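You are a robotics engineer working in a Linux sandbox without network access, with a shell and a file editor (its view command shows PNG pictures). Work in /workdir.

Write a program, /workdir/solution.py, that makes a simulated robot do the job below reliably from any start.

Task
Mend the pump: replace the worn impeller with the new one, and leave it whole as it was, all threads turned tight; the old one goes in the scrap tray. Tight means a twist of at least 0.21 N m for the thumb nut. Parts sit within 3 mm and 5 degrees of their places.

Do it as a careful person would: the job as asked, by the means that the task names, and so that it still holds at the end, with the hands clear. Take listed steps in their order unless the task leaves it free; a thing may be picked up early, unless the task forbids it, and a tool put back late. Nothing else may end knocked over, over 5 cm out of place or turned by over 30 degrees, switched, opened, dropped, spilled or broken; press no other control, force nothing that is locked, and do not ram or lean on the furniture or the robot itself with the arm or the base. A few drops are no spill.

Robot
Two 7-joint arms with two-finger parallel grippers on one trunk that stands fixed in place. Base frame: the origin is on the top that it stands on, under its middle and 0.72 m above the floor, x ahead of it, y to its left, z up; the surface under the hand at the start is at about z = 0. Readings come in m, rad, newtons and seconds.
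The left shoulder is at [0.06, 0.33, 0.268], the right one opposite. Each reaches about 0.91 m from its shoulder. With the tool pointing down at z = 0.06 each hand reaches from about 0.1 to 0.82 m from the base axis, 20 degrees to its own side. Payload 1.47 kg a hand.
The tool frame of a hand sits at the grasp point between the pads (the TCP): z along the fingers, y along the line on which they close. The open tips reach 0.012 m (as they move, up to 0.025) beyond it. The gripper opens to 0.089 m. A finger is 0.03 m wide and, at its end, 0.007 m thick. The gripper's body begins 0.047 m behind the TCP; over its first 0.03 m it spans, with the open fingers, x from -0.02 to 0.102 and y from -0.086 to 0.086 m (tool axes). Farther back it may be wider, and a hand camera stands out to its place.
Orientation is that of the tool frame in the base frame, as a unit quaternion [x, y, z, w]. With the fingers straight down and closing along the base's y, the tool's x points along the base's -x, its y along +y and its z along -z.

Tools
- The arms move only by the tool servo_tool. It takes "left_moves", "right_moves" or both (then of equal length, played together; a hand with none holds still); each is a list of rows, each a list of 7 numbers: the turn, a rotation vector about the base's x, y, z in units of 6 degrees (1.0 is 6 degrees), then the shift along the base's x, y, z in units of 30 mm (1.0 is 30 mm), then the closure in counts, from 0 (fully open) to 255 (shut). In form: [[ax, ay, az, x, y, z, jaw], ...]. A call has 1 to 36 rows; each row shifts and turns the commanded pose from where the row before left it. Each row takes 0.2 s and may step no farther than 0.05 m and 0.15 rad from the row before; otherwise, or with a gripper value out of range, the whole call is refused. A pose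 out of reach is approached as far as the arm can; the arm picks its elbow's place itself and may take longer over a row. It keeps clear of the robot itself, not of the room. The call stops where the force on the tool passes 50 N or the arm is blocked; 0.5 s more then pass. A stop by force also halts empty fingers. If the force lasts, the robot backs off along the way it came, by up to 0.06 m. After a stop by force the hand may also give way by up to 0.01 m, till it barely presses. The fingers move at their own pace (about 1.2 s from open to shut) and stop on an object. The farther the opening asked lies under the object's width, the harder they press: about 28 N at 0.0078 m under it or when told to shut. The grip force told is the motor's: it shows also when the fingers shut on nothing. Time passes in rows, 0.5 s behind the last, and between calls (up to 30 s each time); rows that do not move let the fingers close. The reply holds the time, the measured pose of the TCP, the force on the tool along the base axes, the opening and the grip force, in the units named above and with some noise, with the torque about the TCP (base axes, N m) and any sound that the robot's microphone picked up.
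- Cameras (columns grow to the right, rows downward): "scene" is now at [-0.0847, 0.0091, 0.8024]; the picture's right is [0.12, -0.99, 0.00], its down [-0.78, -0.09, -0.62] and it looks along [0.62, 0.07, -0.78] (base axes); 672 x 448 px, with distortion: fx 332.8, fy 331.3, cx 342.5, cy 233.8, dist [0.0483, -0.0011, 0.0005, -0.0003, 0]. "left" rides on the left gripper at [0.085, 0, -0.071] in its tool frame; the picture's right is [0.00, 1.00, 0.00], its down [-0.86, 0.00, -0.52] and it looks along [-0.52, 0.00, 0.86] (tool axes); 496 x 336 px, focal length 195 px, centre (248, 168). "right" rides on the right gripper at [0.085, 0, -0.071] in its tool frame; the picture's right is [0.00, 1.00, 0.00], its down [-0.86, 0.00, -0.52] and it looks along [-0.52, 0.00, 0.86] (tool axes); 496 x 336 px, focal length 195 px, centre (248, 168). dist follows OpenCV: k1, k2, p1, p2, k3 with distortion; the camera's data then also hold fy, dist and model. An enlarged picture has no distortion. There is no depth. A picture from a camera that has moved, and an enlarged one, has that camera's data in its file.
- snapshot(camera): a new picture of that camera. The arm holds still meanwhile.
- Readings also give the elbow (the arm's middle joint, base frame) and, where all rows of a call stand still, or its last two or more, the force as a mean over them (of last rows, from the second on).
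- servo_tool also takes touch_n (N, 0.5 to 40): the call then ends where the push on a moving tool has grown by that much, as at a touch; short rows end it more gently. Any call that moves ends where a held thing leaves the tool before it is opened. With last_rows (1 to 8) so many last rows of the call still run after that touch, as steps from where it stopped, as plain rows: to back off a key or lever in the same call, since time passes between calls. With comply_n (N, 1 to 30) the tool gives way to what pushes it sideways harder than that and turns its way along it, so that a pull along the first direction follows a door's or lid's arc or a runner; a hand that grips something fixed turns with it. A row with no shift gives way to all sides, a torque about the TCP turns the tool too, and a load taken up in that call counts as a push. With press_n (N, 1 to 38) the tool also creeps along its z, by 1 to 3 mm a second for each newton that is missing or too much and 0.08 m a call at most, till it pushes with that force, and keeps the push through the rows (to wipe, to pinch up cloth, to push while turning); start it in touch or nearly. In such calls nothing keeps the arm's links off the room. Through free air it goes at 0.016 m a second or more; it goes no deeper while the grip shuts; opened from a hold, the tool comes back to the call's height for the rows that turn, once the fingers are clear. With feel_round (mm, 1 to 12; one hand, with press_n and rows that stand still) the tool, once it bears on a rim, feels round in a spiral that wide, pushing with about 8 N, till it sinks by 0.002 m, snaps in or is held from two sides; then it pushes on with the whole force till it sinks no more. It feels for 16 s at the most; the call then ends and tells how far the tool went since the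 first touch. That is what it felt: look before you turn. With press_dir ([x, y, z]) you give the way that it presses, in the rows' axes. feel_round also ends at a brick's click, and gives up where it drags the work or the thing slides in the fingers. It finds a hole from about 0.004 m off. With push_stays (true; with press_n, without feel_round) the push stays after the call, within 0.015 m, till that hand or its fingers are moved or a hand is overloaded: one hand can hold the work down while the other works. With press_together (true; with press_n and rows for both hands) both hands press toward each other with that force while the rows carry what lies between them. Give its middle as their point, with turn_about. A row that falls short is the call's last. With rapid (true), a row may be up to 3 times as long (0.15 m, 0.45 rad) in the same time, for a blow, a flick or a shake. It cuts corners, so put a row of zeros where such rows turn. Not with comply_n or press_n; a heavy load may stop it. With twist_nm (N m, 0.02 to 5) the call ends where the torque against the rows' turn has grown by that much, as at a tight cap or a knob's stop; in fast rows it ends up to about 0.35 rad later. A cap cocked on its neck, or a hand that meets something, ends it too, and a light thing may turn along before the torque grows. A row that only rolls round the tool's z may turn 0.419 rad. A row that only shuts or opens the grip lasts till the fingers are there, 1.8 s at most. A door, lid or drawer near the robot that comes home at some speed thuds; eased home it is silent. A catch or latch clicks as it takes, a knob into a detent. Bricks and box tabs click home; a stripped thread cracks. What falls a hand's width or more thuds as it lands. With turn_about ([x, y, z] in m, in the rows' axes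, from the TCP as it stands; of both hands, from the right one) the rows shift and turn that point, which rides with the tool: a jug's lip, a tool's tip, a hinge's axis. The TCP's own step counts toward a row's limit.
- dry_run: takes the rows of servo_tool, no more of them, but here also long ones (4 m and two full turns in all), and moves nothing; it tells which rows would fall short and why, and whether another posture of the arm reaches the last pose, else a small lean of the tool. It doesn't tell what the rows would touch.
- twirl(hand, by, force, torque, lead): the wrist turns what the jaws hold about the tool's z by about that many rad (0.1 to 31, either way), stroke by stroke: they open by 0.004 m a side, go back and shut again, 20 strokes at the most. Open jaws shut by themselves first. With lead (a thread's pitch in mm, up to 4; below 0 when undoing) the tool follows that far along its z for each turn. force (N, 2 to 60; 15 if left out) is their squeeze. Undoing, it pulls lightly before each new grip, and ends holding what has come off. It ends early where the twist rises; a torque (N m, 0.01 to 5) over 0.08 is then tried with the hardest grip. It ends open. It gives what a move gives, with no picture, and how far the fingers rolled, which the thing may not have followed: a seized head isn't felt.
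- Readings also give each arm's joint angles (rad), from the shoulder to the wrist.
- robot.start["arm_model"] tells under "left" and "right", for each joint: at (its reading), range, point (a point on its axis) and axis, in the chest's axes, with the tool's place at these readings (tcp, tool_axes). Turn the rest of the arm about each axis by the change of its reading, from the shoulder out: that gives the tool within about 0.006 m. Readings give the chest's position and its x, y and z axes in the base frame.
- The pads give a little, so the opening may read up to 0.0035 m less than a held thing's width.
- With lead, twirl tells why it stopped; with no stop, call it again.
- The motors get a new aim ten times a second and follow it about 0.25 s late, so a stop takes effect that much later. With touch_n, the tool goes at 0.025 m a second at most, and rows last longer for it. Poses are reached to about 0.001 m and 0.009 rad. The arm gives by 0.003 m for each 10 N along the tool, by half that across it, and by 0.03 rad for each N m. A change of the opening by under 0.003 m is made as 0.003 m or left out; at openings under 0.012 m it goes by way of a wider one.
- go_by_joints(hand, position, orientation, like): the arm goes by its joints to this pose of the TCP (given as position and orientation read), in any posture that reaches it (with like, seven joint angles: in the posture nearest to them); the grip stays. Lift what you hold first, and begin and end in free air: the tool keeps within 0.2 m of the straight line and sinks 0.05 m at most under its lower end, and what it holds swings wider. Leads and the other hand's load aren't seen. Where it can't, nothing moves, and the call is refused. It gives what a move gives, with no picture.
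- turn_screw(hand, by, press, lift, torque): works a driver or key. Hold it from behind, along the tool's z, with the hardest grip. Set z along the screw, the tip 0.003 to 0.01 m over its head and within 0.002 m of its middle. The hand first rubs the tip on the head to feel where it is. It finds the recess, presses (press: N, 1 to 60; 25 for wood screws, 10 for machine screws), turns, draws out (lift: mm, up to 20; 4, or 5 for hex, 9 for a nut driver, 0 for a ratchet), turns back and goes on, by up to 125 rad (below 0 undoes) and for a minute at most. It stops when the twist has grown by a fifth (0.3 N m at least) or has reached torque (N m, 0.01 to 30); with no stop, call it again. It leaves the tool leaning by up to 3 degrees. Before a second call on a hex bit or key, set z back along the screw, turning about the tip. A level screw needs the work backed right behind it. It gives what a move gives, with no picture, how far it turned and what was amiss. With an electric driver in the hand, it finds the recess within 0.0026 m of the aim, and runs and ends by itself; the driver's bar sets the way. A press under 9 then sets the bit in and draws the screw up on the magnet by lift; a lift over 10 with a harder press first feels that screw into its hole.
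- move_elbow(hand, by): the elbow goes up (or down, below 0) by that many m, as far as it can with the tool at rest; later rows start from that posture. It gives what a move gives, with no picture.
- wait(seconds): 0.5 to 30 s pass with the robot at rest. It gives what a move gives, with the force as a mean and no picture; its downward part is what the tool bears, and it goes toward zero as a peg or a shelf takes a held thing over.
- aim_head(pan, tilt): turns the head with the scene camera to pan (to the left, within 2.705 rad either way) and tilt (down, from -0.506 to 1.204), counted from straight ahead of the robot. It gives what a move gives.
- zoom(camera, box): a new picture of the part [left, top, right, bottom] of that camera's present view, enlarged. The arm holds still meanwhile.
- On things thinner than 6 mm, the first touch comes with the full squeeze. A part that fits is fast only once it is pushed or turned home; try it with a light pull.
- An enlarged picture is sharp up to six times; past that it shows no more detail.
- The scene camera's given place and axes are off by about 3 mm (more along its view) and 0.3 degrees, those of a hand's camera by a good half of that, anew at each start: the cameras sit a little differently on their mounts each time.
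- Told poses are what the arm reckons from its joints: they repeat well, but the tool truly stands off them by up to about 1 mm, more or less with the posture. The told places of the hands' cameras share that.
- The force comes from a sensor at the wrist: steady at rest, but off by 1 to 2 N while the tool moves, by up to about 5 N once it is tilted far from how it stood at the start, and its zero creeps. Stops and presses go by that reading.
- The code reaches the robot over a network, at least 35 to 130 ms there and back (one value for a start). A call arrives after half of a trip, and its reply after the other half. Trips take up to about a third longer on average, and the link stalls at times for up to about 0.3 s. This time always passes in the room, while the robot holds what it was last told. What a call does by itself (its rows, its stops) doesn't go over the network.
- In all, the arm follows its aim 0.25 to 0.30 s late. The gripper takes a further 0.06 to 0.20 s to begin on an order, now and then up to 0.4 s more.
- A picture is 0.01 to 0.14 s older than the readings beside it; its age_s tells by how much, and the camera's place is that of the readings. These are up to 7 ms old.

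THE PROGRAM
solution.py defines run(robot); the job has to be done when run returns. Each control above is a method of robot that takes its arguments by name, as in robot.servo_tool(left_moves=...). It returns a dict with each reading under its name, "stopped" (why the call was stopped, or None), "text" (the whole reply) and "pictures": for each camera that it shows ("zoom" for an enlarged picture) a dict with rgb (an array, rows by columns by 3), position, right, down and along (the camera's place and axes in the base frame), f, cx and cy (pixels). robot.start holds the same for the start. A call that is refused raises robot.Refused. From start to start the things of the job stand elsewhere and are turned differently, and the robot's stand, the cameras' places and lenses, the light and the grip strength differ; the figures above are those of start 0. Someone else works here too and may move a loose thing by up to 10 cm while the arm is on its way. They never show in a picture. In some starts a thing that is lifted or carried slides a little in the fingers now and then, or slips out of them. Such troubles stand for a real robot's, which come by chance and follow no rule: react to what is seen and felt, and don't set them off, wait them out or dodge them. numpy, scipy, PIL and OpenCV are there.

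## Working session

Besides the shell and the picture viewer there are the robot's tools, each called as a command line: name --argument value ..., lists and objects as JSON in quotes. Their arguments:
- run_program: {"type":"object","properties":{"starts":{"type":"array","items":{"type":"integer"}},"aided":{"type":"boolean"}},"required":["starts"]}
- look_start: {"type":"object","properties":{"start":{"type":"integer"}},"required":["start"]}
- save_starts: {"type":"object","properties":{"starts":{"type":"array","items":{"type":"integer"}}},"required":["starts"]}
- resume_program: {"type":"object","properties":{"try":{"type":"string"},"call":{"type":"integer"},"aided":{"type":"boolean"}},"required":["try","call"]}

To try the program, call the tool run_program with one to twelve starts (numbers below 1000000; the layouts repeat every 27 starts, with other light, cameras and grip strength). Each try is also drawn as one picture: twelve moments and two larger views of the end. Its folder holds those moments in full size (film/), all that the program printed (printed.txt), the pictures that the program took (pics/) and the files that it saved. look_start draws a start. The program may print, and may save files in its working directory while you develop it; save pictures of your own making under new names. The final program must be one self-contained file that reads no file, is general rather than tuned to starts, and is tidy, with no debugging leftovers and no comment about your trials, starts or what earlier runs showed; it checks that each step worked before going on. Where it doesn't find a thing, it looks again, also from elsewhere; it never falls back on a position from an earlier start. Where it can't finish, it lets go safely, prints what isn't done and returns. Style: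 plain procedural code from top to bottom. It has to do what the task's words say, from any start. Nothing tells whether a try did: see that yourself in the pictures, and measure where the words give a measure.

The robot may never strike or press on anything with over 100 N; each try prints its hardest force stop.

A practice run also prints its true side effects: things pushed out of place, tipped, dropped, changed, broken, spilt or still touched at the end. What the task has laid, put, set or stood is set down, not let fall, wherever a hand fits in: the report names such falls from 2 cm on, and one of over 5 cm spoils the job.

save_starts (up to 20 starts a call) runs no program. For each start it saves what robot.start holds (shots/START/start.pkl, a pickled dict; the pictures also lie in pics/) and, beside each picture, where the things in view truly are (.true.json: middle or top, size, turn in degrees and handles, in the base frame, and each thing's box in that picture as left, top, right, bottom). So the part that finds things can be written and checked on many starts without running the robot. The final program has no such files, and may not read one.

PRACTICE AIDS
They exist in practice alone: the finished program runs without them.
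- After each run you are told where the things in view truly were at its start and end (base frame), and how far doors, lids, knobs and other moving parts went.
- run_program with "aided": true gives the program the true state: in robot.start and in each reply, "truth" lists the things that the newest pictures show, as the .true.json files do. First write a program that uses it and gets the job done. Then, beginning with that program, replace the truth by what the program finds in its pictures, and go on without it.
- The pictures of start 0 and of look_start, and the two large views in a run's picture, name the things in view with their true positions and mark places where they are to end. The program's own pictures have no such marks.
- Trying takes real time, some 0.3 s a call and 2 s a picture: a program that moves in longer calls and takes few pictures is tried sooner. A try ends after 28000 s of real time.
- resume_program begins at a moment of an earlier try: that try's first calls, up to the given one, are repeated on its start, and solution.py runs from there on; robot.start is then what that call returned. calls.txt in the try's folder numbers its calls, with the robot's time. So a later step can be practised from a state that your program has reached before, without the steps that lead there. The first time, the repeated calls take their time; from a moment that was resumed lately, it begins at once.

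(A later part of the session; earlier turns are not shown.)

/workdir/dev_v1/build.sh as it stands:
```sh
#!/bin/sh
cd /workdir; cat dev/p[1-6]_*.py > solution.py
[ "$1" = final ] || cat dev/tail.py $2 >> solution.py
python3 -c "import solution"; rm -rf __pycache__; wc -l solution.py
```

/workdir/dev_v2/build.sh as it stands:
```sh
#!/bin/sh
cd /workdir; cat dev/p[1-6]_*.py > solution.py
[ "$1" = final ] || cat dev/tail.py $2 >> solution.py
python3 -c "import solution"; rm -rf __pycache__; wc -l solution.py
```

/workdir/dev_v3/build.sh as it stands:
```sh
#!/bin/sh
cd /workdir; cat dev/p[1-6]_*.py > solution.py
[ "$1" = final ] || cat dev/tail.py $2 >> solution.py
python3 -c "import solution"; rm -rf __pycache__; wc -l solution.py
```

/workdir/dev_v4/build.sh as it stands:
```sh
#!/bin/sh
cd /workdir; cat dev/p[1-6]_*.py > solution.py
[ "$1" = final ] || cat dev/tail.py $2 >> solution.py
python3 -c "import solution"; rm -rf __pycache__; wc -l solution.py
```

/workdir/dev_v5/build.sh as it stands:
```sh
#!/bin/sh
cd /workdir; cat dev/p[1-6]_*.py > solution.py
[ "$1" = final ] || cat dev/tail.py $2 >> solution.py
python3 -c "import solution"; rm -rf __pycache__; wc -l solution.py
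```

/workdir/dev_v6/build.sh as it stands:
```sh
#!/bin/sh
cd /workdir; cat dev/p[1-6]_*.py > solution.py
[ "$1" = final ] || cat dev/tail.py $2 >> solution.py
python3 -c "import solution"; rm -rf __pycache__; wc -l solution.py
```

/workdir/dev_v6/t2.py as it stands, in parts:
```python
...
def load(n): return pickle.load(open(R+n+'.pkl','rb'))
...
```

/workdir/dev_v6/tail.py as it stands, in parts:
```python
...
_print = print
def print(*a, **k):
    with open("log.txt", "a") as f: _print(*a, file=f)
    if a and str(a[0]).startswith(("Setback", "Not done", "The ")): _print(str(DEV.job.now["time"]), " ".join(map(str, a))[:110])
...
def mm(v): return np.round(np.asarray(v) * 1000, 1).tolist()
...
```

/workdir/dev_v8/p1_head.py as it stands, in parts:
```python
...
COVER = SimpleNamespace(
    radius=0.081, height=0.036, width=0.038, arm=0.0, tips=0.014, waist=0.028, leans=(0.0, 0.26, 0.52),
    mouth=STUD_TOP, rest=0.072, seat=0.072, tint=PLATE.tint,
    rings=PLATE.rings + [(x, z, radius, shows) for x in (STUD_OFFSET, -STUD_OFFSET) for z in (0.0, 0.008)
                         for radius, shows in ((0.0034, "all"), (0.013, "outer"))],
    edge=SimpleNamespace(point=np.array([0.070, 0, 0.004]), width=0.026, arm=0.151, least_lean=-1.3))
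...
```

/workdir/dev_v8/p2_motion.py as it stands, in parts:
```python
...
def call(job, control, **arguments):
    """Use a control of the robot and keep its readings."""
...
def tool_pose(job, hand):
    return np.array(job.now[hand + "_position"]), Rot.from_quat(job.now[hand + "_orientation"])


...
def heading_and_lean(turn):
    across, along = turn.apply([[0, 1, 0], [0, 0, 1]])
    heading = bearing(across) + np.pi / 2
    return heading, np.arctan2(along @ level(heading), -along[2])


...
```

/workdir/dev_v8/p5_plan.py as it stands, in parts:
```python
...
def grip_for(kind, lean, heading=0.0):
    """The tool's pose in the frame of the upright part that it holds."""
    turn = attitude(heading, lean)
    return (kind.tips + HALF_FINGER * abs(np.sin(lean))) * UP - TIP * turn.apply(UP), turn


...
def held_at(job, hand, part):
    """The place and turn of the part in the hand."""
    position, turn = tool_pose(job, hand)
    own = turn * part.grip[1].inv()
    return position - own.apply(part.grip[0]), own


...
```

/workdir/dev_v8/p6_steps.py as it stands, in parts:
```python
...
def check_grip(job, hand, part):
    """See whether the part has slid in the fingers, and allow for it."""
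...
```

run_program --starts '[702,703,704,705,706,707,708,709,710,711,712,713]'

```text
start 702: the program ran to its end; ended at 780 s after 483 calls; force stops 0; side effects: none; picture: runs/054_start702/film.png
truly, at the start (base frame, m): new impeller middle [0.669, 0.108, 0.02], turned -52.0 degrees; pump cover middle [0.45, 0.06, 0.09], turned 180.0 degrees; thumb nut middle [0.518, 0.06, 0.089], turned 180.0 degrees; thumb nut middle [0.382, 0.06, 0.089], turned 180.0 degrees; worn impeller middle [0.45, 0.06, 0.072], turned 180.0 degrees; scrap top [0.67, -0.06, 0.004], turned 180.0 degrees; leaflet middle [0.646, -0.262, 0.133], turned 180.0 degrees
truly, at the end (base frame, m): new impeller middle [0.45, 0.06, 0.072], turned -50.0 degrees; pump cover middle [0.45, 0.061, 0.09], turned 180.0 degrees; thumb nut middle [0.518, 0.06, 0.089], turned -146.0 degrees; thumb nut middle [0.382, 0.06, 0.089], turned -11.0 degrees; worn impeller middle [0.677, -0.061, 0.024], turned -180.0 degrees; scrap top [0.67, -0.06, 0.004], turned 180.0 degrees
The pump is mended.

start 703: the program ran to its end; ended at 799 s after 485 calls; force stops 0; side effects: none; picture: runs/054_start703/film.png
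truly, at the start (base frame, m): new impeller middle [0.393, -0.076, 0.02], turned 152.0 degrees; pump cover middle [0.45, 0.06, 0.09], turned 180.0 degrees; thumb nut middle [0.518, 0.06, 0.089], turned 180.0 degrees; thumb nut middle [0.382, 0.06, 0.089], turned 180.0 degrees; worn impeller middle [0.45, 0.06, 0.072], turned 180.0 degrees; scrap top [0.67, -0.06, 0.004], turned 180.0 degrees; leaflet middle [0.603, -0.284, 0.133], turned -176.0 degrees; scrap tray middle [0.67, -0.06, 0.018], turned 180.0 degrees
truly, at the end (base frame, m): new impeller middle [0.45, 0.059, 0.072], turned 152.0 degrees; pump cover middle [0.45, 0.059, 0.09], turned 180.0 degrees; thumb nut middle [0.518, 0.06, 0.089], turned -157.0 degrees; thumb nut middle [0.382, 0.06, 0.089], turned -7.0 degrees; worn impeller middle [0.674, -0.064, 0.024], turned -180.0 degrees; scrap top [0.67, -0.06, 0.004], turned 180.0 degrees
The pump is mended.

start 704: the program ran to its end; ended at 996 s after 659 calls; force stops 0; side effects: none; picture: runs/054_start704/film.png
truly, at the start (base frame, m): new impeller middle [0.09, 0.17, 0.02], turned 156.0 degrees; pump cover middle [0.24, 0.05, 0.09], turned -90.0 degrees; thumb nut middle [0.24, 0.118, 0.089], turned -90.0 degrees; thumb nut middle [0.24, -0.018, 0.089], turned -90.0 degrees; worn impeller middle [0.24, 0.05, 0.072], turned -90.0 degrees; scrap top [0.297, 0.228, 0.004], turned 166.0 degrees; leaflet middle [0.553, 0.134, 0.133], turned -100.0 degrees; scrap tray middle [0.297, 0.228, 0.018], turned 166.0 degrees
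truly, at the end (base frame, m): new impeller middle [0.24, 0.05, 0.072], turned 175.0 degrees; pump cover middle [0.24, 0.05, 0.09], turned -90.0 degrees; thumb nut middle [0.306, 0.137, 0.009], turned -132.0 degrees; thumb nut middle [0.37, -0.011, 0.009], turned 130.0 degrees; worn impeller middle [0.285, 0.248, 0.024], turned -96.0 degrees; scrap top [0.281, 0.24, 0.004], turned 161.0 degrees
Setback: the pump cover found no firm footing
Setback: the pump cover found no firm footing
Setback: the pump cover found no firm footing
Setback: the pump cover slipped out of the fingers
Setback: the fingers met something on the way to the thumb nut
Setback: the fingers met something on the way to the thumb nut
Setback: the fingers met something on the way to the thumb nut
Setback: the fingers met something on the way to the thumb nut
Setback: the fingers met something on the way to the thumb nut
Setback: the fingers met something on the way to the thumb nut
Setback: the fingers met something on the way to the thumb nut
Setback: the fingers met something on the way to the thumb nut
Not done: fit and tighten the first nut; fit and tighten the second nut

start 705: the program ran to its end; ended at 808 s after 450 calls; force stops 0; side effects: none; picture: runs/054_start705/film.png
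truly, at the start (base frame, m): new impeller middle [0.401, 0.045, 0.02], turned -165.0 degrees; pump cover middle [0.55, 0.06, 0.09], turned 180.0 degrees; thumb nut middle [0.618, 0.06, 0.089], turned 180.0 degrees; thumb nut middle [0.482, 0.06, 0.089], turned 180.0 degrees; scrap top [0.788, 0.086, 0.004], turned 164.0 degrees; leaflet middle [0.633, -0.195, 0.133], turned -163.0 degrees
truly, at the end (base frame, m): pump cover middle [0.55, 0.059, 0.09], turned 180.0 degrees; thumb nut middle [0.618, 0.06, 0.089], turned 148.0 degrees; thumb nut middle [0.482, 0.06, 0.089], turned -127.0 degrees; worn impeller middle [0.79, 0.082, 0.024], turned -150.0 degrees; scrap top [0.788, 0.086, 0.004], turned 164.0 degrees
The pump is mended.

start 706: the program ran to its end; ended at 932 s after 501 calls; force stops 0; side effects: none; picture: runs/054_start706/film.png
truly, at the start (base frame, m): new impeller middle [0.389, 0.39, 0.02], turned -81.0 degrees; pump cover middle [0.311, 0.255, 0.09], turned -135.0 degrees; thumb nut middle [0.359, 0.303, 0.089], turned -135.0 degrees; thumb nut middle [0.263, 0.207, 0.089], turned -135.0 degrees; worn impeller middle [0.311, 0.255, 0.072], turned -135.0 degrees; scrap top [0.551, 0.325, 0.004], turned -135.0 degrees; leaflet middle [0.617, 0.105, 0.133], turned -136.0 degrees; scrap tray middle [0.551, 0.325, 0.018], turned -135.0 degrees
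truly, at the end (base frame, m): new impeller middle [0.311, 0.255, 0.072], turned -80.0 degrees; pump cover middle [0.311, 0.255, 0.09], turned -135.0 degrees; thumb nut middle [0.359, 0.303, 0.089], turned 22.0 degrees; thumb nut middle [0.263, 0.207, 0.089], turned 63.0 degrees; worn impeller middle [0.551, 0.33, 0.024], turned -75.0 degrees; scrap top [0.551, 0.325, 0.004], turned -135.0 degrees
Setback: the fingers missed the thumb nut
The pump is mended.

start 707: the program ran to its end; ended at 918 s after 555 calls; force stops 0; side effects: none; picture: runs/054_start707/film.png
truly, at the start (base frame, m): new impeller middle [0.686, -0.243, 0.02], turned -163.0 degrees; pump cover middle [0.396, -0.17, 0.09], turned 135.0 degrees; thumb nut middle [0.444, -0.218, 0.089], turned 135.0 degrees; thumb nut middle [0.348, -0.122, 0.089], turned 135.0 degrees; worn impeller middle [0.396, -0.17, 0.072], turned 135.0 degrees; scrap top [0.467, -0.41, 0.004], turned 135.0 degrees; leaflet middle [0.321, -0.537, 0.133], turned 135.0 degrees; scrap tray middle [0.467, -0.41, 0.018], turned 135.0 degrees
truly, at the end (base frame, m): new impeller middle [0.396, -0.17, 0.072], turned -163.0 degrees; pump cover middle [0.396, -0.17, 0.09], turned 135.0 degrees; thumb nut middle [0.444, -0.218, 0.089], turned 37.0 degrees; thumb nut middle [0.348, -0.122, 0.089], turned -166.0 degrees; worn impeller middle [0.471, -0.404, 0.024], turned 135.0 degrees; scrap top [0.467, -0.41, 0.004], turned 135.0 degrees; clipper lever middle [0.025, -0.951, 0.56], turned to -45.0 degrees (shut -45.0, open 8.0)
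truly, parts that move: clipper lever turns from -45 (shut) to 8 (open) degrees: -45 at the start, -45 to -45 on the way, -45 at the end
Setback: the thumb nut slipped out of the fingers
Setback: the fingers missed the pump cover
Setback: the thumb nut slipped out of the fingers
The pump is mended.

start 708: the program ran to its end; ended at 847 s after 492 calls; force stops 0; side effects: none; picture: runs/054_start708/film.png
truly, at the start (base frame, m): new impeller middle [0.703, 0.09, 0.02], turned -43.0 degrees; pump cover middle [0.55, 0.06, 0.09], turned -180.0 degrees; thumb nut middle [0.618, 0.06, 0.089], turned -180.0 degrees; thumb nut middle [0.482, 0.06, 0.089], turned -180.0 degrees; scrap top [0.77, -0.06, 0.004], turned -180.0 degrees; leaflet middle [0.649, -0.278, 0.133], turned -179.0 degrees
truly, at the end (base frame, m): new impeller middle [0.55, 0.06, 0.072], turned -43.0 degrees; pump cover middle [0.551, 0.06, 0.09], turned 180.0 degrees; thumb nut middle [0.618, 0.06, 0.089], turned -152.0 degrees; thumb nut middle [0.482, 0.06, 0.089], turned -8.0 degrees; worn impeller middle [0.774, -0.061, 0.024], turned -165.0 degrees; scrap top [0.77, -0.06, 0.004], turned 180.0 degrees
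The pump is mended.

start 709: the program ran to its end; ended at 924 s after 529 calls; force stops 0; side effects: none; picture: runs/054_start709/film.png
truly, at the start (base frame, m): new impeller middle [0.18, 0.316, 0.02], turned -55.0 degrees; pump cover middle [0.311, 0.255, 0.09], turned -135.0 degrees; thumb nut middle [0.359, 0.303, 0.089], turned -135.0 degrees; thumb nut middle [0.263, 0.207, 0.089], turned -135.0 degrees; worn impeller middle [0.311, 0.255, 0.072], turned -135.0 degrees; scrap top [0.472, 0.368, 0.004], turned 89.0 degrees; leaflet middle [0.673, 0.137, 0.133], turned -129.0 degrees; scrap tray middle [0.472, 0.368, 0.018], turned 89.0 degrees
truly, at the end (base frame, m): new impeller middle [0.311, 0.255, 0.072], turned -115.0 degrees; pump cover middle [0.311, 0.255, 0.09], turned -135.0 degrees; thumb nut middle [0.359, 0.303, 0.089], turned 20.0 degrees; thumb nut middle [0.263, 0.207, 0.089], turned 76.0 degrees; worn impeller middle [0.475, 0.37, 0.024], turned -135.0 degrees; scrap top [0.472, 0.368, 0.004], turned 89.0 degrees
The pump is mended.

start 710: the program ran to its end; ended at 1023 s after 609 calls; force stops 0; side effects: none; picture: runs/054_start710/film.png
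truly, at the start (base frame, m): new impeller middle [0.564, 0.085, 0.02], turned 78.0 degrees; pump cover middle [0.45, 0.06, 0.09], turned 180.0 degrees; thumb nut middle [0.518, 0.06, 0.089], turned 180.0 degrees; thumb nut middle [0.382, 0.06, 0.089], turned 180.0 degrees; worn impeller middle [0.45, 0.06, 0.072], turned 180.0 degrees; scrap top [0.67, -0.06, 0.004], turned 180.0 degrees; leaflet middle [0.586, -0.284, 0.133], turned 179.0 degrees; scrap tray middle [0.67, -0.06, 0.018], turned 180.0 degrees
truly, at the end (base frame, m): new impeller middle [0.45, 0.06, 0.072], turned 78.0 degrees; pump cover middle [0.45, 0.06, 0.09], turned 180.0 degrees; thumb nut middle [0.518, 0.06, 0.089], turned -6.0 degrees; thumb nut middle [0.382, 0.06, 0.089], turned -6.0 degrees; worn impeller middle [0.675, -0.062, 0.024], turned 180.0 degrees; scrap top [0.67, -0.06, 0.004], turned 180.0 degrees
Setback: the thumb nut slipped out of the fingers
Setback: the thumb nut slipped out of the fingers
Setback: the thumb nut slipped out of the fingers
Setback: the fingers missed the thumb nut
The pump is mended.

start 711: the program ran to its end; ended at 849 s after 504 calls; force stops 0; side effects: none; picture: runs/054_start711/film.png
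truly, at the start (base frame, m): new impeller middle [0.449, 0.201, 0.02], turned -109.0 degrees; pump cover middle [0.45, 0.06, 0.09], turned 180.0 degrees; thumb nut middle [0.518, 0.06, 0.089], turned 180.0 degrees; thumb nut middle [0.382, 0.06, 0.089], turned 180.0 degrees; worn impeller middle [0.45, 0.06, 0.072], turned 180.0 degrees; scrap top [0.675, 0.078, 0.004], turned -145.0 degrees; leaflet middle [0.696, -0.217, 0.133], turned -180.0 degrees; scrap tray middle [0.675, 0.078, 0.018], turned -145.0 degrees
truly, at the end (base frame, m): new impeller middle [0.45, 0.06, 0.072], turned -109.0 degrees; pump cover middle [0.45, 0.06, 0.09], turned -180.0 degrees; thumb nut middle [0.518, 0.06, 0.089], turned -157.0 degrees; thumb nut middle [0.382, 0.06, 0.089], turned -30.0 degrees; worn impeller middle [0.681, 0.073, 0.024], turned -180.0 degrees; scrap top [0.675, 0.078, 0.004], turned -145.0 degrees
Setback: the fingers missed the thumb nut
The pump is mended.

start 712: the program ran to its end; ended at 852 s after 462 calls; force stops 0; side effects: none; picture: runs/054_start712/film.png
truly, at the start (base frame, m): new impeller middle [0.752, 0.2, 0.02], turned -113.0 degrees; pump cover middle [0.55, 0.06, 0.09], turned 180.0 degrees; thumb nut middle [0.618, 0.06, 0.089], turned 180.0 degrees; thumb nut middle [0.482, 0.06, 0.089], turned 180.0 degrees; scrap top [0.77, -0.06, 0.004], turned 180.0 degrees; leaflet middle [0.662, -0.273, 0.133], turned 179.0 degrees
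truly, at the end (base frame, m): new impeller middle [0.55, 0.059, 0.072], turned -112.0 degrees; pump cover middle [0.55, 0.06, 0.09], turned -180.0 degrees; thumb nut middle [0.618, 0.06, 0.089], turned -146.0 degrees; thumb nut middle [0.482, 0.06, 0.089], turned -11.0 degrees; worn impeller middle [0.776, -0.061, 0.024], turned -168.0 degrees; scrap top [0.77, -0.06, 0.004], turned 180.0 degrees
The pump is mended.

start 713: the program ran to its end; ended at 924 s after 539 calls; force stops 0; side effects: none; picture: runs/054_start713/film.png
truly, at the start (base frame, m): new impeller middle [0.1, 0.108, 0.02], turned 75.0 degrees; pump cover middle [0.19, 0.0, 0.09], turned -90.0 degrees; thumb nut middle [0.19, 0.068, 0.089], turned -90.0 degrees; thumb nut middle [0.19, -0.068, 0.089], turned -90.0 degrees; worn impeller middle [0.19, 0.0, 0.072], turned -90.0 degrees; scrap top [0.263, 0.18, 0.004], turned 33.0 degrees; leaflet middle [0.496, 0.067, 0.133], turned -90.0 degrees; scrap tray middle [0.263, 0.18, 0.018], turned 33.0 degrees
truly, at the end (base frame, m): new impeller middle [0.19, 0.0, 0.072], turned 74.0 degrees; pump cover middle [0.19, 0.0, 0.09], turned -90.0 degrees; thumb nut middle [0.19, 0.068, 0.089], turned -126.0 degrees; thumb nut middle [0.19, -0.068, 0.089], turned 138.0 degrees; worn impeller middle [0.265, 0.182, 0.024], turned -96.0 degrees; scrap top [0.263, 0.18, 0.004], turned 33.0 degrees
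Setback: the pump cover slipped out of the fingers
The pump is mended.
```

View /workdir/runs/054_start704/film.png

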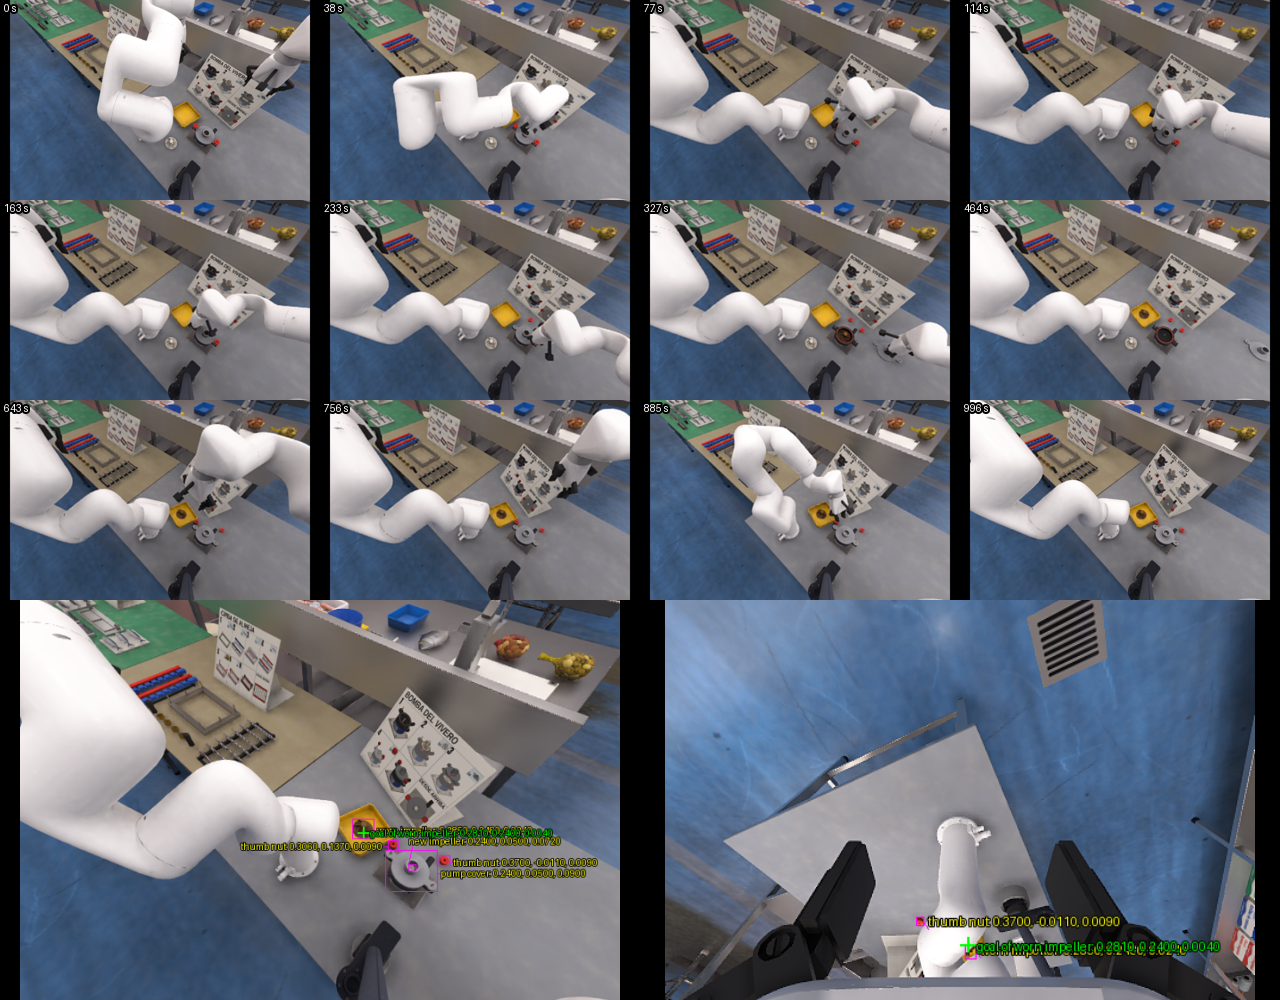

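```bash
cd /workdir; dev/build.sh
```

```text
1793 solution.py
```

run_program --starts '[704]'

```text
start 704: the program ran to its end; ended at 848 s after 579 calls; force stops 0; side effects: none; picture: runs/055_start704/film.png
truly, at the start (base frame, m): new impeller middle [0.09, 0.17, 0.02], turned 156.0 degrees; pump cover middle [0.24, 0.05, 0.09], turned -90.0 degrees; thumb nut middle [0.24, 0.118, 0.089], turned -90.0 degrees; thumb nut middle [0.24, -0.018, 0.089], turned -90.0 degrees; worn impeller middle [0.24, 0.05, 0.072], turned -90.0 degrees; scrap top [0.297, 0.228, 0.004], turned 166.0 degrees; leaflet middle [0.553, 0.134, 0.133], turned -100.0 degrees; scrap tray middle [0.297, 0.228, 0.018], turned 166.0 degrees
truly, at the end (base frame, m): new impeller middle [0.24, 0.05, 0.072], turned 159.0 degrees; pump cover middle [0.24, 0.05, 0.09], turned -90.0 degrees; thumb nut middle [0.24, 0.118, 0.089], turned 119.0 degrees; thumb nut middle [0.24, -0.018, 0.089], turned 128.0 degrees; worn impeller middle [0.296, 0.231, 0.024], turned -90.0 degrees; scrap top [0.297, 0.228, 0.004], turned 166.0 degrees
331.3 Setback: the pump cover slipped out of the fingers
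848.0 The pump is mended.
```

```bash
cd /workdir; ls runs/054_start704/pics | grep png | tr '\n' ' '; echo; grep -v "dry_run" runs/054_start704/calls.txt | awk '$1>190' | grep -v servo_tool | tr '\n' ';' | cut -c1-2500; echo; grep -n "let_go\|choose_grasp\|Setback\|look thumb\|stop {'touch_n': 4}" runs/055_start704/log.txt | cut -c1-170
```

```text
000_left.png 000_right.png 000_scene.png 011_scene.png 026_zoom.png 030_zoom.png 035_zoom.png 056_zoom.png 060_zoom.png 065_zoom.png 072_zoom.png 156_zoom.png 232_zoom.png 271_right.png 276_zoom.png 300_zoom.png 318_right.png 326_zoom.png 327_right.png 402_zoom.png 426_zoom.png 440_zoom.png 449_zoom.png 459_zoom.png 475_zoom.png 485_zoom.png 492_zoom.png 496_right.png 500_zoom.png 504_zoom.png 511_zoom.png 523_right.png 527_zoom.png 532_zoom.png 537_zoom.png 547_right.png 551_zoom.png 556_zoom.png 562_zoom.png 576_right.png 581_zoom.png 585_zoom.png 595_zoom.png 606_left.png 611_zoom.png 616_zoom.png 622_zoom.png 636_left.png 640_zoom.png 644_zoom.png 650_zoom.png 662_left.png 666_zoom.png 670_zoom.png 675_zoom.png 688_left.png 692_zoom.png 696_zoom.png 702_zoom.png 
194 297.4 s move_elbow;197 303.0 s move_elbow;198 304.1 s wait;199 304.1 s zoom;234 370.5 s snapshot;235 372.3 s move_elbow;238 379.3 s wait;239 379.4 s zoom;259 412.4 s move_elbow;260 413.5 s wait;261 413.5 s zoom;277 436.3 s move_elbow;278 436.3 s snapshot;284 448.0 s move_elbow;285 449.0 s wait;286 449.0 s zoom;287 449.1 s snapshot;288 450.1 s move_elbow;310 451.8 s move_elbow;353 456.4 s move_elbow;355 466.0 s move_elbow;359 479.1 s move_elbow;360 480.2 s wait;361 480.2 s zoom;373 503.4 s move_elbow;378 512.4 s move_elbow;382 518.3 s wait;383 518.3 s zoom;396 540.1 s wait;397 540.1 s zoom;404 552.6 s wait;405 552.6 s zoom;409 561.5 s move_elbow;413 570.6 s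 move_elbow;414 571.7 s wait;415 571.7 s zoom;428 598.0 s move_elbow;429 599.1 s wait;430 599.1 s zoom;436 609.5 s move_elbow;438 611.9 s wait;439 612.0 s zoom;440 612.9 s move_elbow;444 615.9 s move_elbow;445 616.9 s wait;446 617.0 s zoom;447 618.1 s move_elbow;450 624.0 s snapshot;453 626.6 s wait;454 626.7 s zoom;457 634.7 s wait;458 634.7 s zoom;459 642.7 s move_elbow;462 648.8 s move_elbow;463 649.8 s wait;464 649.8 s zoom;476 667.4 s snapshot;479 669.7 s wait;480 669.7 s zoom;483 677.8 s wait;484 677.8 s zoom;485 685.9 s move_elbow;488 691.7 s wait;489 691.7 s zoom;499 708.2 s snapshot;502 710.4 s wait;503 710.5 s zoom;506 718.5 s wait;507 718.5 s zoom;508 726.6 s move_elbow;511 729.9 s move_elbow;512 730.9 s wait;513 731.0 s zoom;523 745.8 s move_elbow;527 754.4 s snapshot;530 756.6 s wait;531 756.7 s zoom;534 764.7 s wait;535 764.8 s zoom;538 774.4 s move_elbow;540 783.6 s move_elbow;544 793.2 s wait;545 793.3 s zoom;555 810.1 s snapshot;556 811.1 s move_elbow;559 813.4 s wait;560 813.4 s zoom;561 814.3 s move_elbow;564 822.3 s wait;565 822.3 s zoom;566 830.1 s move_elbow;569 838.1 s move_elbow;570 839.2 s wait;571 839.2 s zoom;581 854.1 s move_elbow;584 856.9 s snapshot;587 859.2 s wait;588 859.2 s zoom;591 867.3 s wait;592 867.3 s zoom;593 875.0 s move_elbow;596 882.5 s move_elbow;597 883.6 s wait;598 883.6 s zoom;606 897.4 s move_elbow;609 900.6 s snapshot;612 902.9 s wait;613 902.9 s zoom;616 911.0 s wait;617 911.0 s zoom;618 918.7 s move_elbow;621 922.5 s wait;622 922.6 s zoom;634 942.7 s snapshot;637 944.9 s wait;638 945.0 s zoom;641 953.0 s wait;642 953.0 s zoom;643 961.3 s move_elbow;646 969.3 s move_elbow;647 970.4 s wait;648 970.4 s zoom;658 988.0 s move_elbow;

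23:[  75.7 #57]   choose_grasp ('thumb nut', ('right', [1.57, 0.0]))
24:[  80.2 #61]   look thumb nut v008 at [240.2, 117.8, 80.0] moved [0.5, -0.3] share 1.00 
31:[ 184.5 #123]    stop {'touch_n': 4}  [386.5, 80.4, 28.9] [0.0, 0.1, 0.4] 0.0 0.0281 
32:[ 187.8 #125]   let_go ('thumb nut', [385.3, 80.4, -0.1])
34:[ 188.7 #127]   choose_grasp ('thumb nut', ('right', [1.31, -0.0]))
35:[ 193.8 #131]   look thumb nut v009 at [240.0, -18.1, 80.0] moved [0.4, -0.2] share 1.00 
42:[ 298.8 #195]    stop {'touch_n': 4}  [369.7, 5.2, 28.2] [0.3, 0.1, 0.1] 0.0 0.0275 
43:[ 302.1 #197]   let_go ('thumb nut', [370.5, 4.9, -0.2])
45:[ 302.1 #198]   choose_grasp ('pump cover', ('right', [1.57, -0.0]))
47:[ 331.3 #217]    stop {'touch_n': 4}  [357.1, -173.4, 61.0] [-0.7, 0.3, 7.6] 0.0 0.0275 
48:Setback: the pump cover slipped out of the fingers
52:[ 346.9 #225]   choose_grasp ('pump cover', ('right', [1.57, 0.0]))
54:[ 379.4 #244]    stop {'touch_n': 4}  [355.4, -174.1, 39.6] [-0.1, -0.2, -0.2] 0.01 0.0375 
55:[ 382.7 #246]   let_go ('pump cover', [355.4, -174.7, 1.1])
57:[ 382.7 #248]   choose_grasp ('worn impeller', ('right', [1.31, -0.0]))
62:[ 414.7 #269]    stop {'touch_n': 4}  [295.1, 230.6, 52.5] [-0.1, -0.2, 0.8] 0.01 0.0216 
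63:[ 417.9 #271]   let_go ('worn impeller', [294.8, 230.8, 4.3])
89:[ 420.3 #296]   choose_grasp ('new impeller', None)
131:[ 434.5 #342]   choose_grasp ('new impeller', ('left', [2.62, 0.75]))
133:[ 477.1 #361]    stop {'touch_n': 4}  [250.4, -107.8, 52.5] [0.6, -0.6, 0.8] -0.04 0.0216 
134:[ 480.4 #363]   let_go ('new impeller', [235.6, -99.2, 0.1])
135:[ 480.4 #365]   choose_grasp ('new impeller', ('left', [4.71, -0.0]))
138:[ 511.4 #383]    stop {'touch_n': 4}  [239.6, 49.6, 113.5] [0.9, 0.2, -0.4] 0.01 0.0216 
141:[ 516.9 #386]   let_go ('new impeller', [239.7, 49.5, 51.8])
144:[ 520.6 #392]   choose_grasp ('pump cover', ('left', [-1.55, 0.0]))
147:[ 551.3 #410]    stop {'touch_n': 4}  [239.4, 49.4, 110.8] [-0.1, -0.5, 0.0] 0.0 0.0381 
149:[ 554.6 #412]   let_go ('pump cover', [239.3, 49.1, 71.9])
152:[ 558.4 #418]   choose_grasp ('thumb nut', ('left', [1.05, 0.0]))
153:[ 564.8 #421]   look thumb nut v024 at [385.1, 78.7, 0.0] moved [-0.2, -1.7] share 1.00 
155:[ 592.1 #440]    stop {'touch_n': 4}  [238.9, 117.1, 113.0] [-0.1, -0.6, 0.4] 0.04 0.0281 
162:[ 699.3 #497]   choose_grasp ('thumb nut', ('left', [-0.26, 0.0]))
163:[ 703.2 #500]   look thumb nut v027 at [368.2, 3.8, 0.0] moved [-2.3, -1.0] share 1.00 
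165:[ 727.9 #516]    stop {'touch_n': 4}  [239.0, -17.5, 113.1] [0.1, -0.4, 0.7] 0.03 0.0275 
```

```bash
cd /workdir; awk '$1>=199 && $1<=240' runs/054_start704/calls.txt | tr '\n' ';'; echo; python3 - <<'E'
import cv2, numpy as np, json
d='runs/054_start704/pics/'
names='232_zoom 271_right 276_zoom 318_right 327_right 492_zoom 496_right 500_zoom 504_zoom 511_zoom 523_right 537_zoom'.split()
a=[]
for n in names:
    im=cv2.resize(cv2.imread(d+n+'.png'),(480,330)); cv2.putText(im,n,(5,20),0,.7,(0,255,0),2); a.append(im)
    j=json.load(open(d+n+'.json')); print(n,{k:j[k] for k in j if k in('position','time_s','time')})
cv2.imwrite('dev/v.png',np.vstack([np.hstack(a[k:k+4]) for k in (0,4,8)]))
E
```

```text
199 304.1 s zoom;200 305.6 s servo_tool;201 307.5 s servo_tool;202 308.3 s servo_tool;203 309.1 s servo_tool;204 309.8 s servo_tool;205 312.8 s servo_tool;206 313.5 s servo_tool;207 314.3 s servo_tool;208 316.2 s servo_tool;209 318.3 s servo_tool;210 318.4 s dry_run;211 320.1 s servo_tool;212 320.2 s dry_run;213 324.5 s servo_tool;214 327.4 s servo_tool;215 327.4 s dry_run;216 333.6 s servo_tool;217 333.6 s dry_run;218 337.0 s servo_tool;219 339.9 s servo_tool;220 339.9 s dry_run;221 346.1 s servo_tool;222 346.1 s dry_run;223 349.3 s servo_tool;224 352.1 s servo_tool;225 352.1 s dry_run;226 358.3 s servo_tool;227 358.3 s dry_run;228 361.3 s servo_tool;229 362.4 s servo_tool;230 362.5 s dry_run;231 363.4 s servo_tool;232 363.5 s dry_run;233 370.4 s servo_tool;234 370.5 s snapshot;235 372.3 s move_elbow;236 372.3 s dry_run;237 378.3 s servo_tool;238 379.3 s wait;239 379.4 s zoom;240 381.0 s servo_tool;
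232_zoom {'position': [0.2401, 0.1335, 0.2501]}
271_right {'position': [0.5167, -0.5659, 0.4193]}
276_zoom {'position': [0.5631, -0.2989, 0.1804]}
318_right {'position': [0.3214, 0.3104, 0.2017]}
327_right {'position': [0.3222, 0.3178, 0.1917]}
492_zoom {'position': [0.4071, 0.162, 0.1669]}
496_right {'position': [0.5112, -0.0607, 0.4195]}
500_zoom {'position': [0.4526, 0.0165, 0.42]}
504_zoom {'position': [0.1231, 0.1896, 0.4188]}
511_zoom {'position': [0.3984, 0.1625, 0.1668]}
523_right {'position': [0.4523, 0.0171, 0.4197]}
537_zoom {'position': [0.3887, 0.185, 0.1677]}
```

View /workdir/dev/v.png

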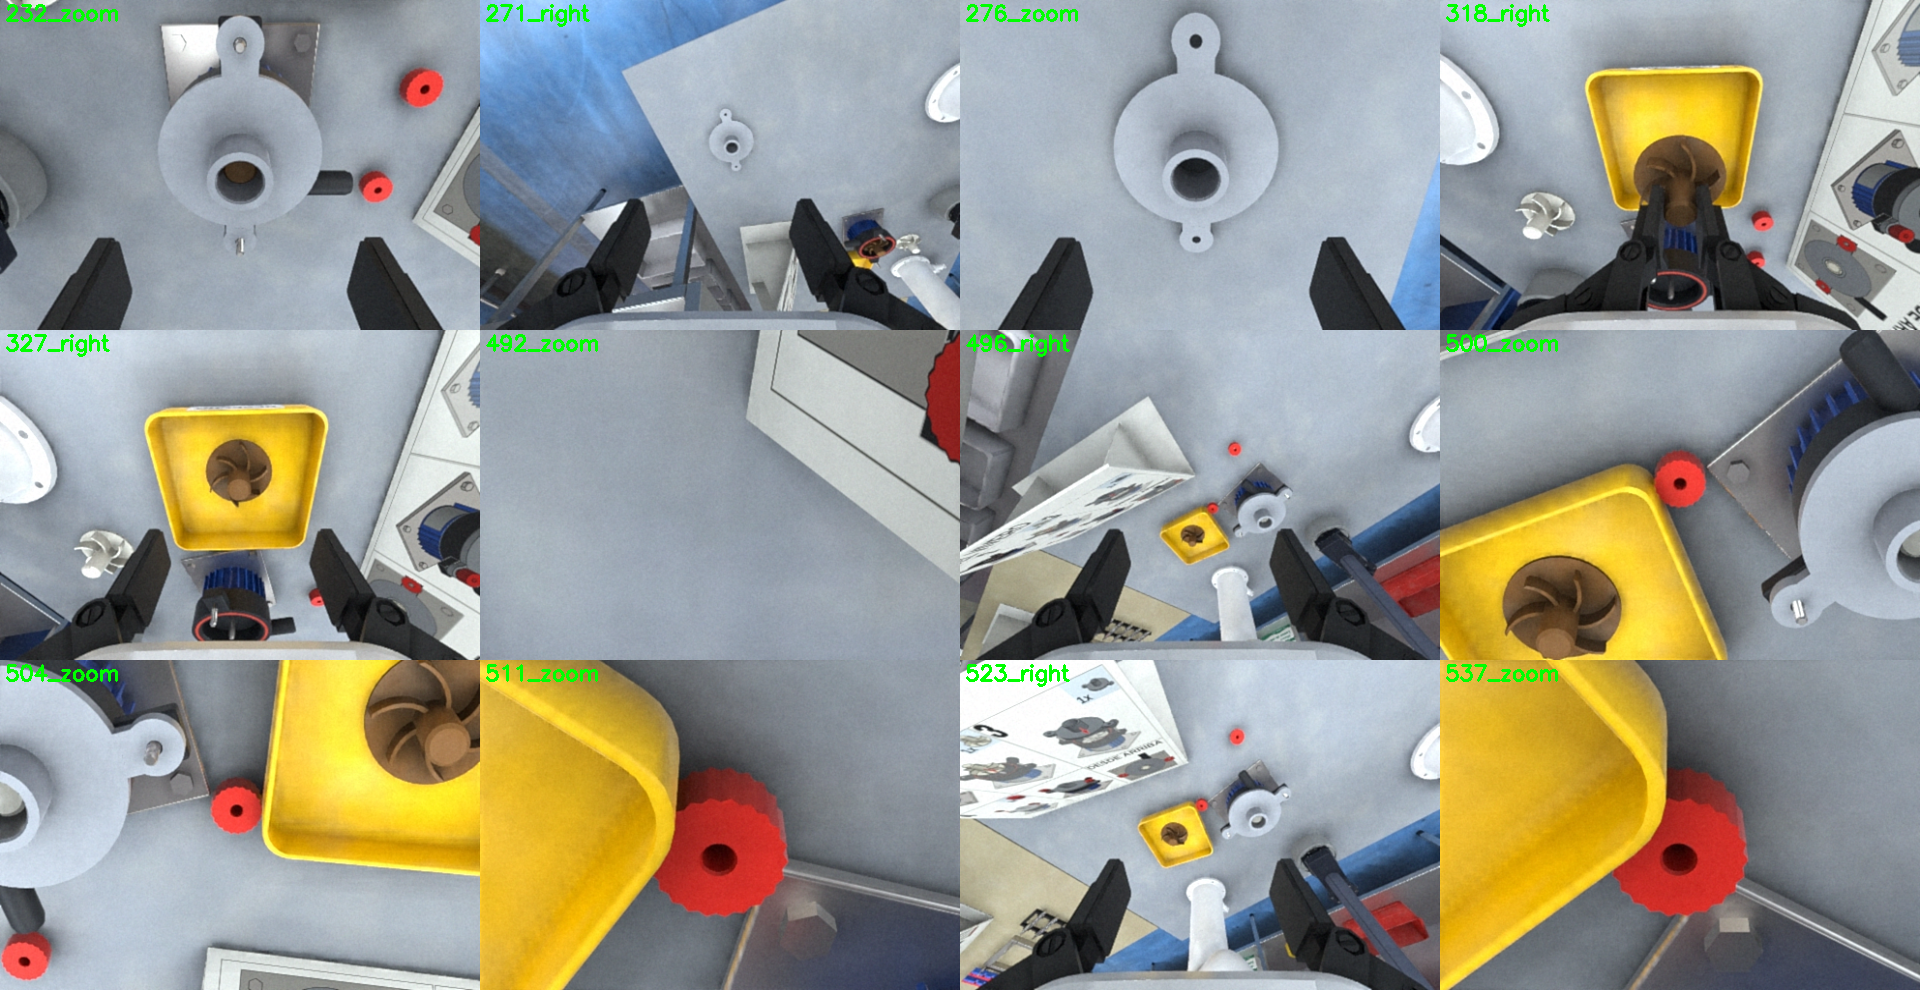

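```bash
cd /workdir; cat dev/mkres.py; ls runs/055_start704/job_*; sed -n '/^def fit_held/,/^def /p' dev/p3_vision.py; sed -n '/^def locate/,$p' dev/p4_find.py; sed -n '/^def spot_tray/,/^def /p;/^def find_tray/,/^def /p' dev/p4_find.py; grep -n "==" runs/055_start704/log.txt | cut -c1-80
```

```text
"""usage: mkres.py runs/NNN_startS CALL body.py  -> dev/res.py (override of run; body defines experiment(job))"""
import sys, base64, zlib
run, n, body = sys.argv[1:4]
blob = base64.b64encode(zlib.compress(open(f"/workdir/{run}/job_{n}.pkl", "rb").read())).decode()
open("/workdir/dev/res.py", "w").write(f'''
import base64, zlib
def run(robot):
    job = SimpleNamespace(**pickle.loads(zlib.decompress(base64.b64decode("{blob}"))))
    job.robot, job.now = robot, dict(robot.start)
    for p in job.parts: p.kind = NUT if "nut" in p.name else COVER if "cover" in p.name else IMPELLER; p.pinch = p.kind
    DEV.job, DEV.calls = job, {n}
    experiment(job)
''' + open(body).read())
runs/055_start704/job_0.pkl
runs/055_start704/job_125.pkl
runs/055_start704/job_197.pkl
runs/055_start704/job_246.pkl
runs/055_start704/job_275.pkl
runs/055_start704/job_30.pkl
runs/055_start704/job_390.pkl
runs/055_start704/job_416.pkl
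runs/055_start704/job_495.pkl
runs/055_start704/job_55.pkl
runs/055_start704/job_572.pkl
runs/055_start704/job_9.pkl
def fit_held(view, part, at, turn):
    """Find a part between the fingers, where it may have slid or turned; `turn` has its y across them."""
    eared = part.kind is COVER
    turns = [turn * upright(yaw) for yaw in np.radians(np.arange(-12, 13, 2) if eared else np.zeros(1))]
    forward, downward = turn.apply([[1, 0, 0], [0, 0, -1]])
    _, place, pose = best_match(view, part.kind, at + np.outer(np.arange(-10, 11) / 1000, forward), turns, 0.0015)
    fit = fit_outline([view], part.kind, place, pose, np.array([0.003, 0.003, 0, 0, 0, 0.05 * eared]))
    if abs((fit.at - at) @ forward) < 0.0012 and fit.share > 0.6:
        return fit
    slides = lattice(at + 0.004 * downward, 0.008, 0.001, [forward, downward])
    _, place, pose = best_match(view, part.kind, slides, turns, 0.001)
    return fit_outline([view], part.kind, place, pose, np.array([0.003, 0.003, 0.003, 0, 0, 0.05 * eared]))


def locate(job, part):
    """The place and turn of a part that is not where it was."""
    examined = []
    for view in look_around(job, part.at):
        places, fits = stray_places(job, view, part), []
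        if part.kind is not NUT:
            score, at, yaw = spot_part(job, [view], part, part.at, 0.3)
            if score >= 0.8:
                return SimpleNamespace(at=at, turn=upright(yaw))
            places = [part.at] * bool(part.not_at) + [at] * int(score > 0.55) + [part.at] + places
        for place in places:
            if all(apart(place, other) > 0.04 for other in examined) and len(fits) < 2:
                examined.append(place)
                fit = examine(job, part, place)
                if fit and fit.share > 0.6:
                    return fit
                fits += [fit] if fit else []
        if fits:
            return max(fits, key=lambda fit: fit.share)
    raise Setback(f"the {part.name} is not to be seen")


def spot_tray(job, views):
    """Score, place and yaw of the likeliest yellow square with bench round it."""
    evidence = np.zeros(GRID.shape[:2])
    for view in views:
        yellow, bare = is_yellow(view.lab), bare_bench(view, job.bare)[0]
        evidence += mapped(view, yellow, TRAY_FLOOR) & mapped(view, yellow, TRAY_RIM - 0.003)
        evidence -= 9 * (mapped(view, bare) | mapped(view, bare, TRAY_RIM))
    evidence = np.sign(evidence)
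    offsets = lattice(np.zeros(3), 0.14, CELL).reshape(57, 57, 3).transpose(1, 0, 2)
    best = (0.0, None, None)
    for yaw in np.radians(np.arange(0, 90, 6)):
        size = abs(offsets @ upright(yaw).as_matrix()).max(-1) - TRAY_WIDTH / 2
        inside, around = size < -0.002, (size > 0) & (size < 0.02)
        scores = cv2.filter2D(evidence, -1, inside / inside.sum() - 0.4 * around / around.sum())
        scores[apart(GRID, job.pump.at) > 0.5] = 0
        cell = np.unravel_index(scores.argmax(), scores.shape)
        if scores[cell] > best[0]:
            best = (scores[cell], GRID[cell].copy(), yaw)
    return best


def coloured_like(view, part, bench, shaded=False):
def find_tray(job, views):
    at, job.tray.yaw = search(job, "scrap tray", lambda seen: spot_tray(job, seen), 0.55, job.pump.at, views)
    job.tray.at = at + TRAY_FLOOR * UP


def in_tray(job, at, margin=0.0):
1:[   0.0 #0] == survey dry runs 0
6:[  16.9 #9] == measure_pump dry runs 2
7:[  16.9 #9] == measure_with left dry runs 2
14:[  40.3 #30] == measure_with right dry runs 7
21:[  73.3 #55] == set_aside thumb nut dry runs 13
33:[ 187.8 #125] == set_aside thumb nut dry runs 20
44:[ 302.1 #197] == set_aside pump cover dry runs 27
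56:[ 382.7 #246] == scrap worn impeller dry runs 35
67:[ 420.3 #275] == refit new impeller dry runs 39
143:[ 520.6 #390] == refit pump cover dry runs 108
151:[ 558.4 #416] == refit thumb nut dry runs 112
161:[ 699.3 #495] == refit thumb nut dry runs 120
171:[ 836.5 #572] == withdraw dry runs 128
```

```bash
cd /workdir; cat > dev/b1.py <<'E'
def experiment(job):
    job.jaw["right"] = 255.0
    p = job.cover; p.seated = False; p.yaw = job.pump.yaw; p.grip = grip_for(COVER, 0.0, heading_and_lean(tool_pose(job, "right")[1])[0] - p.yaw); job.held = p
    _print("tool", mm(tool_pose(job, "right")[0]), job.now["right_gripper_width"], "held", mm(held_at(job, "right", p)[0]))
    call(job, "wait", seconds=0.5)
    _print(job.now["right_contact_force"])
    try: check_grip(job, "right", p)
    except Setback as e: _print(e)
    _print("after", mm(held_at(job, "right", p)[0]), [x for x in job.now["truth"] if x["name"] == "pump cover"])
E
python3 dev/mkres.py runs/055_start704 197 dev/b1.py; dev/build.sh x dev/res.py
```

```text
1810 solution.py
```

resume_program --try "054_start704" --call 214 --aided true

```text
start 704: the program ran to its end; ended at 330 s after 3 calls; force stops 0; side effects: tp cover is still touched; picture: runs/056_start704/film.png
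truly, at the start (base frame, m): new impeller middle [0.09, 0.17, 0.02], turned 156.0 degrees; pump cover middle [0.24, 0.05, 0.09], turned -90.0 degrees; thumb nut middle [0.24, 0.118, 0.089], turned -90.0 degrees; thumb nut middle [0.24, -0.018, 0.089], turned -90.0 degrees; worn impeller middle [0.24, 0.05, 0.072], turned -90.0 degrees; scrap top [0.297, 0.228, 0.004], turned 166.0 degrees; leaflet middle [0.553, 0.134, 0.133], turned -100.0 degrees; scrap tray middle [0.297, 0.228, 0.018], turned 166.0 degrees
truly, at the end (base frame, m): new impeller middle [0.09, 0.17, 0.02], turned 156.0 degrees; pump cover middle [0.355, -0.177, 0.018], turned -90.0 degrees; thumb nut middle [0.384, 0.08, 0.009], turned 135.0 degrees; thumb nut middle [0.37, -0.011, 0.009], turned 130.0 degrees; worn impeller middle [0.24, 0.05, 0.072], turned -90.0 degrees; scrap top [0.297, 0.228, 0.004], turned 166.0 degrees; leaflet middle [0.553, 0.134, 0.133], turned -100.0 degrees; scrap tray middle [0.297, 0.228, 0.018], turned 166.0 degrees
tool [355.4, -175.0, 52.7] 0.0381 held [355.1, -175.1, 13.7]
[0.3, 0.0, 0.1]
after [355.1, -176.3, 0.2] [{'name': 'pump cover', 'centre': [0.355, -0.177, 0.018], 'size': [0.162, 0.106, 0.036], 'yaw': -90.0, 'tilt': 0, 'foot_top_z': [0.0, 0.036]}]
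```

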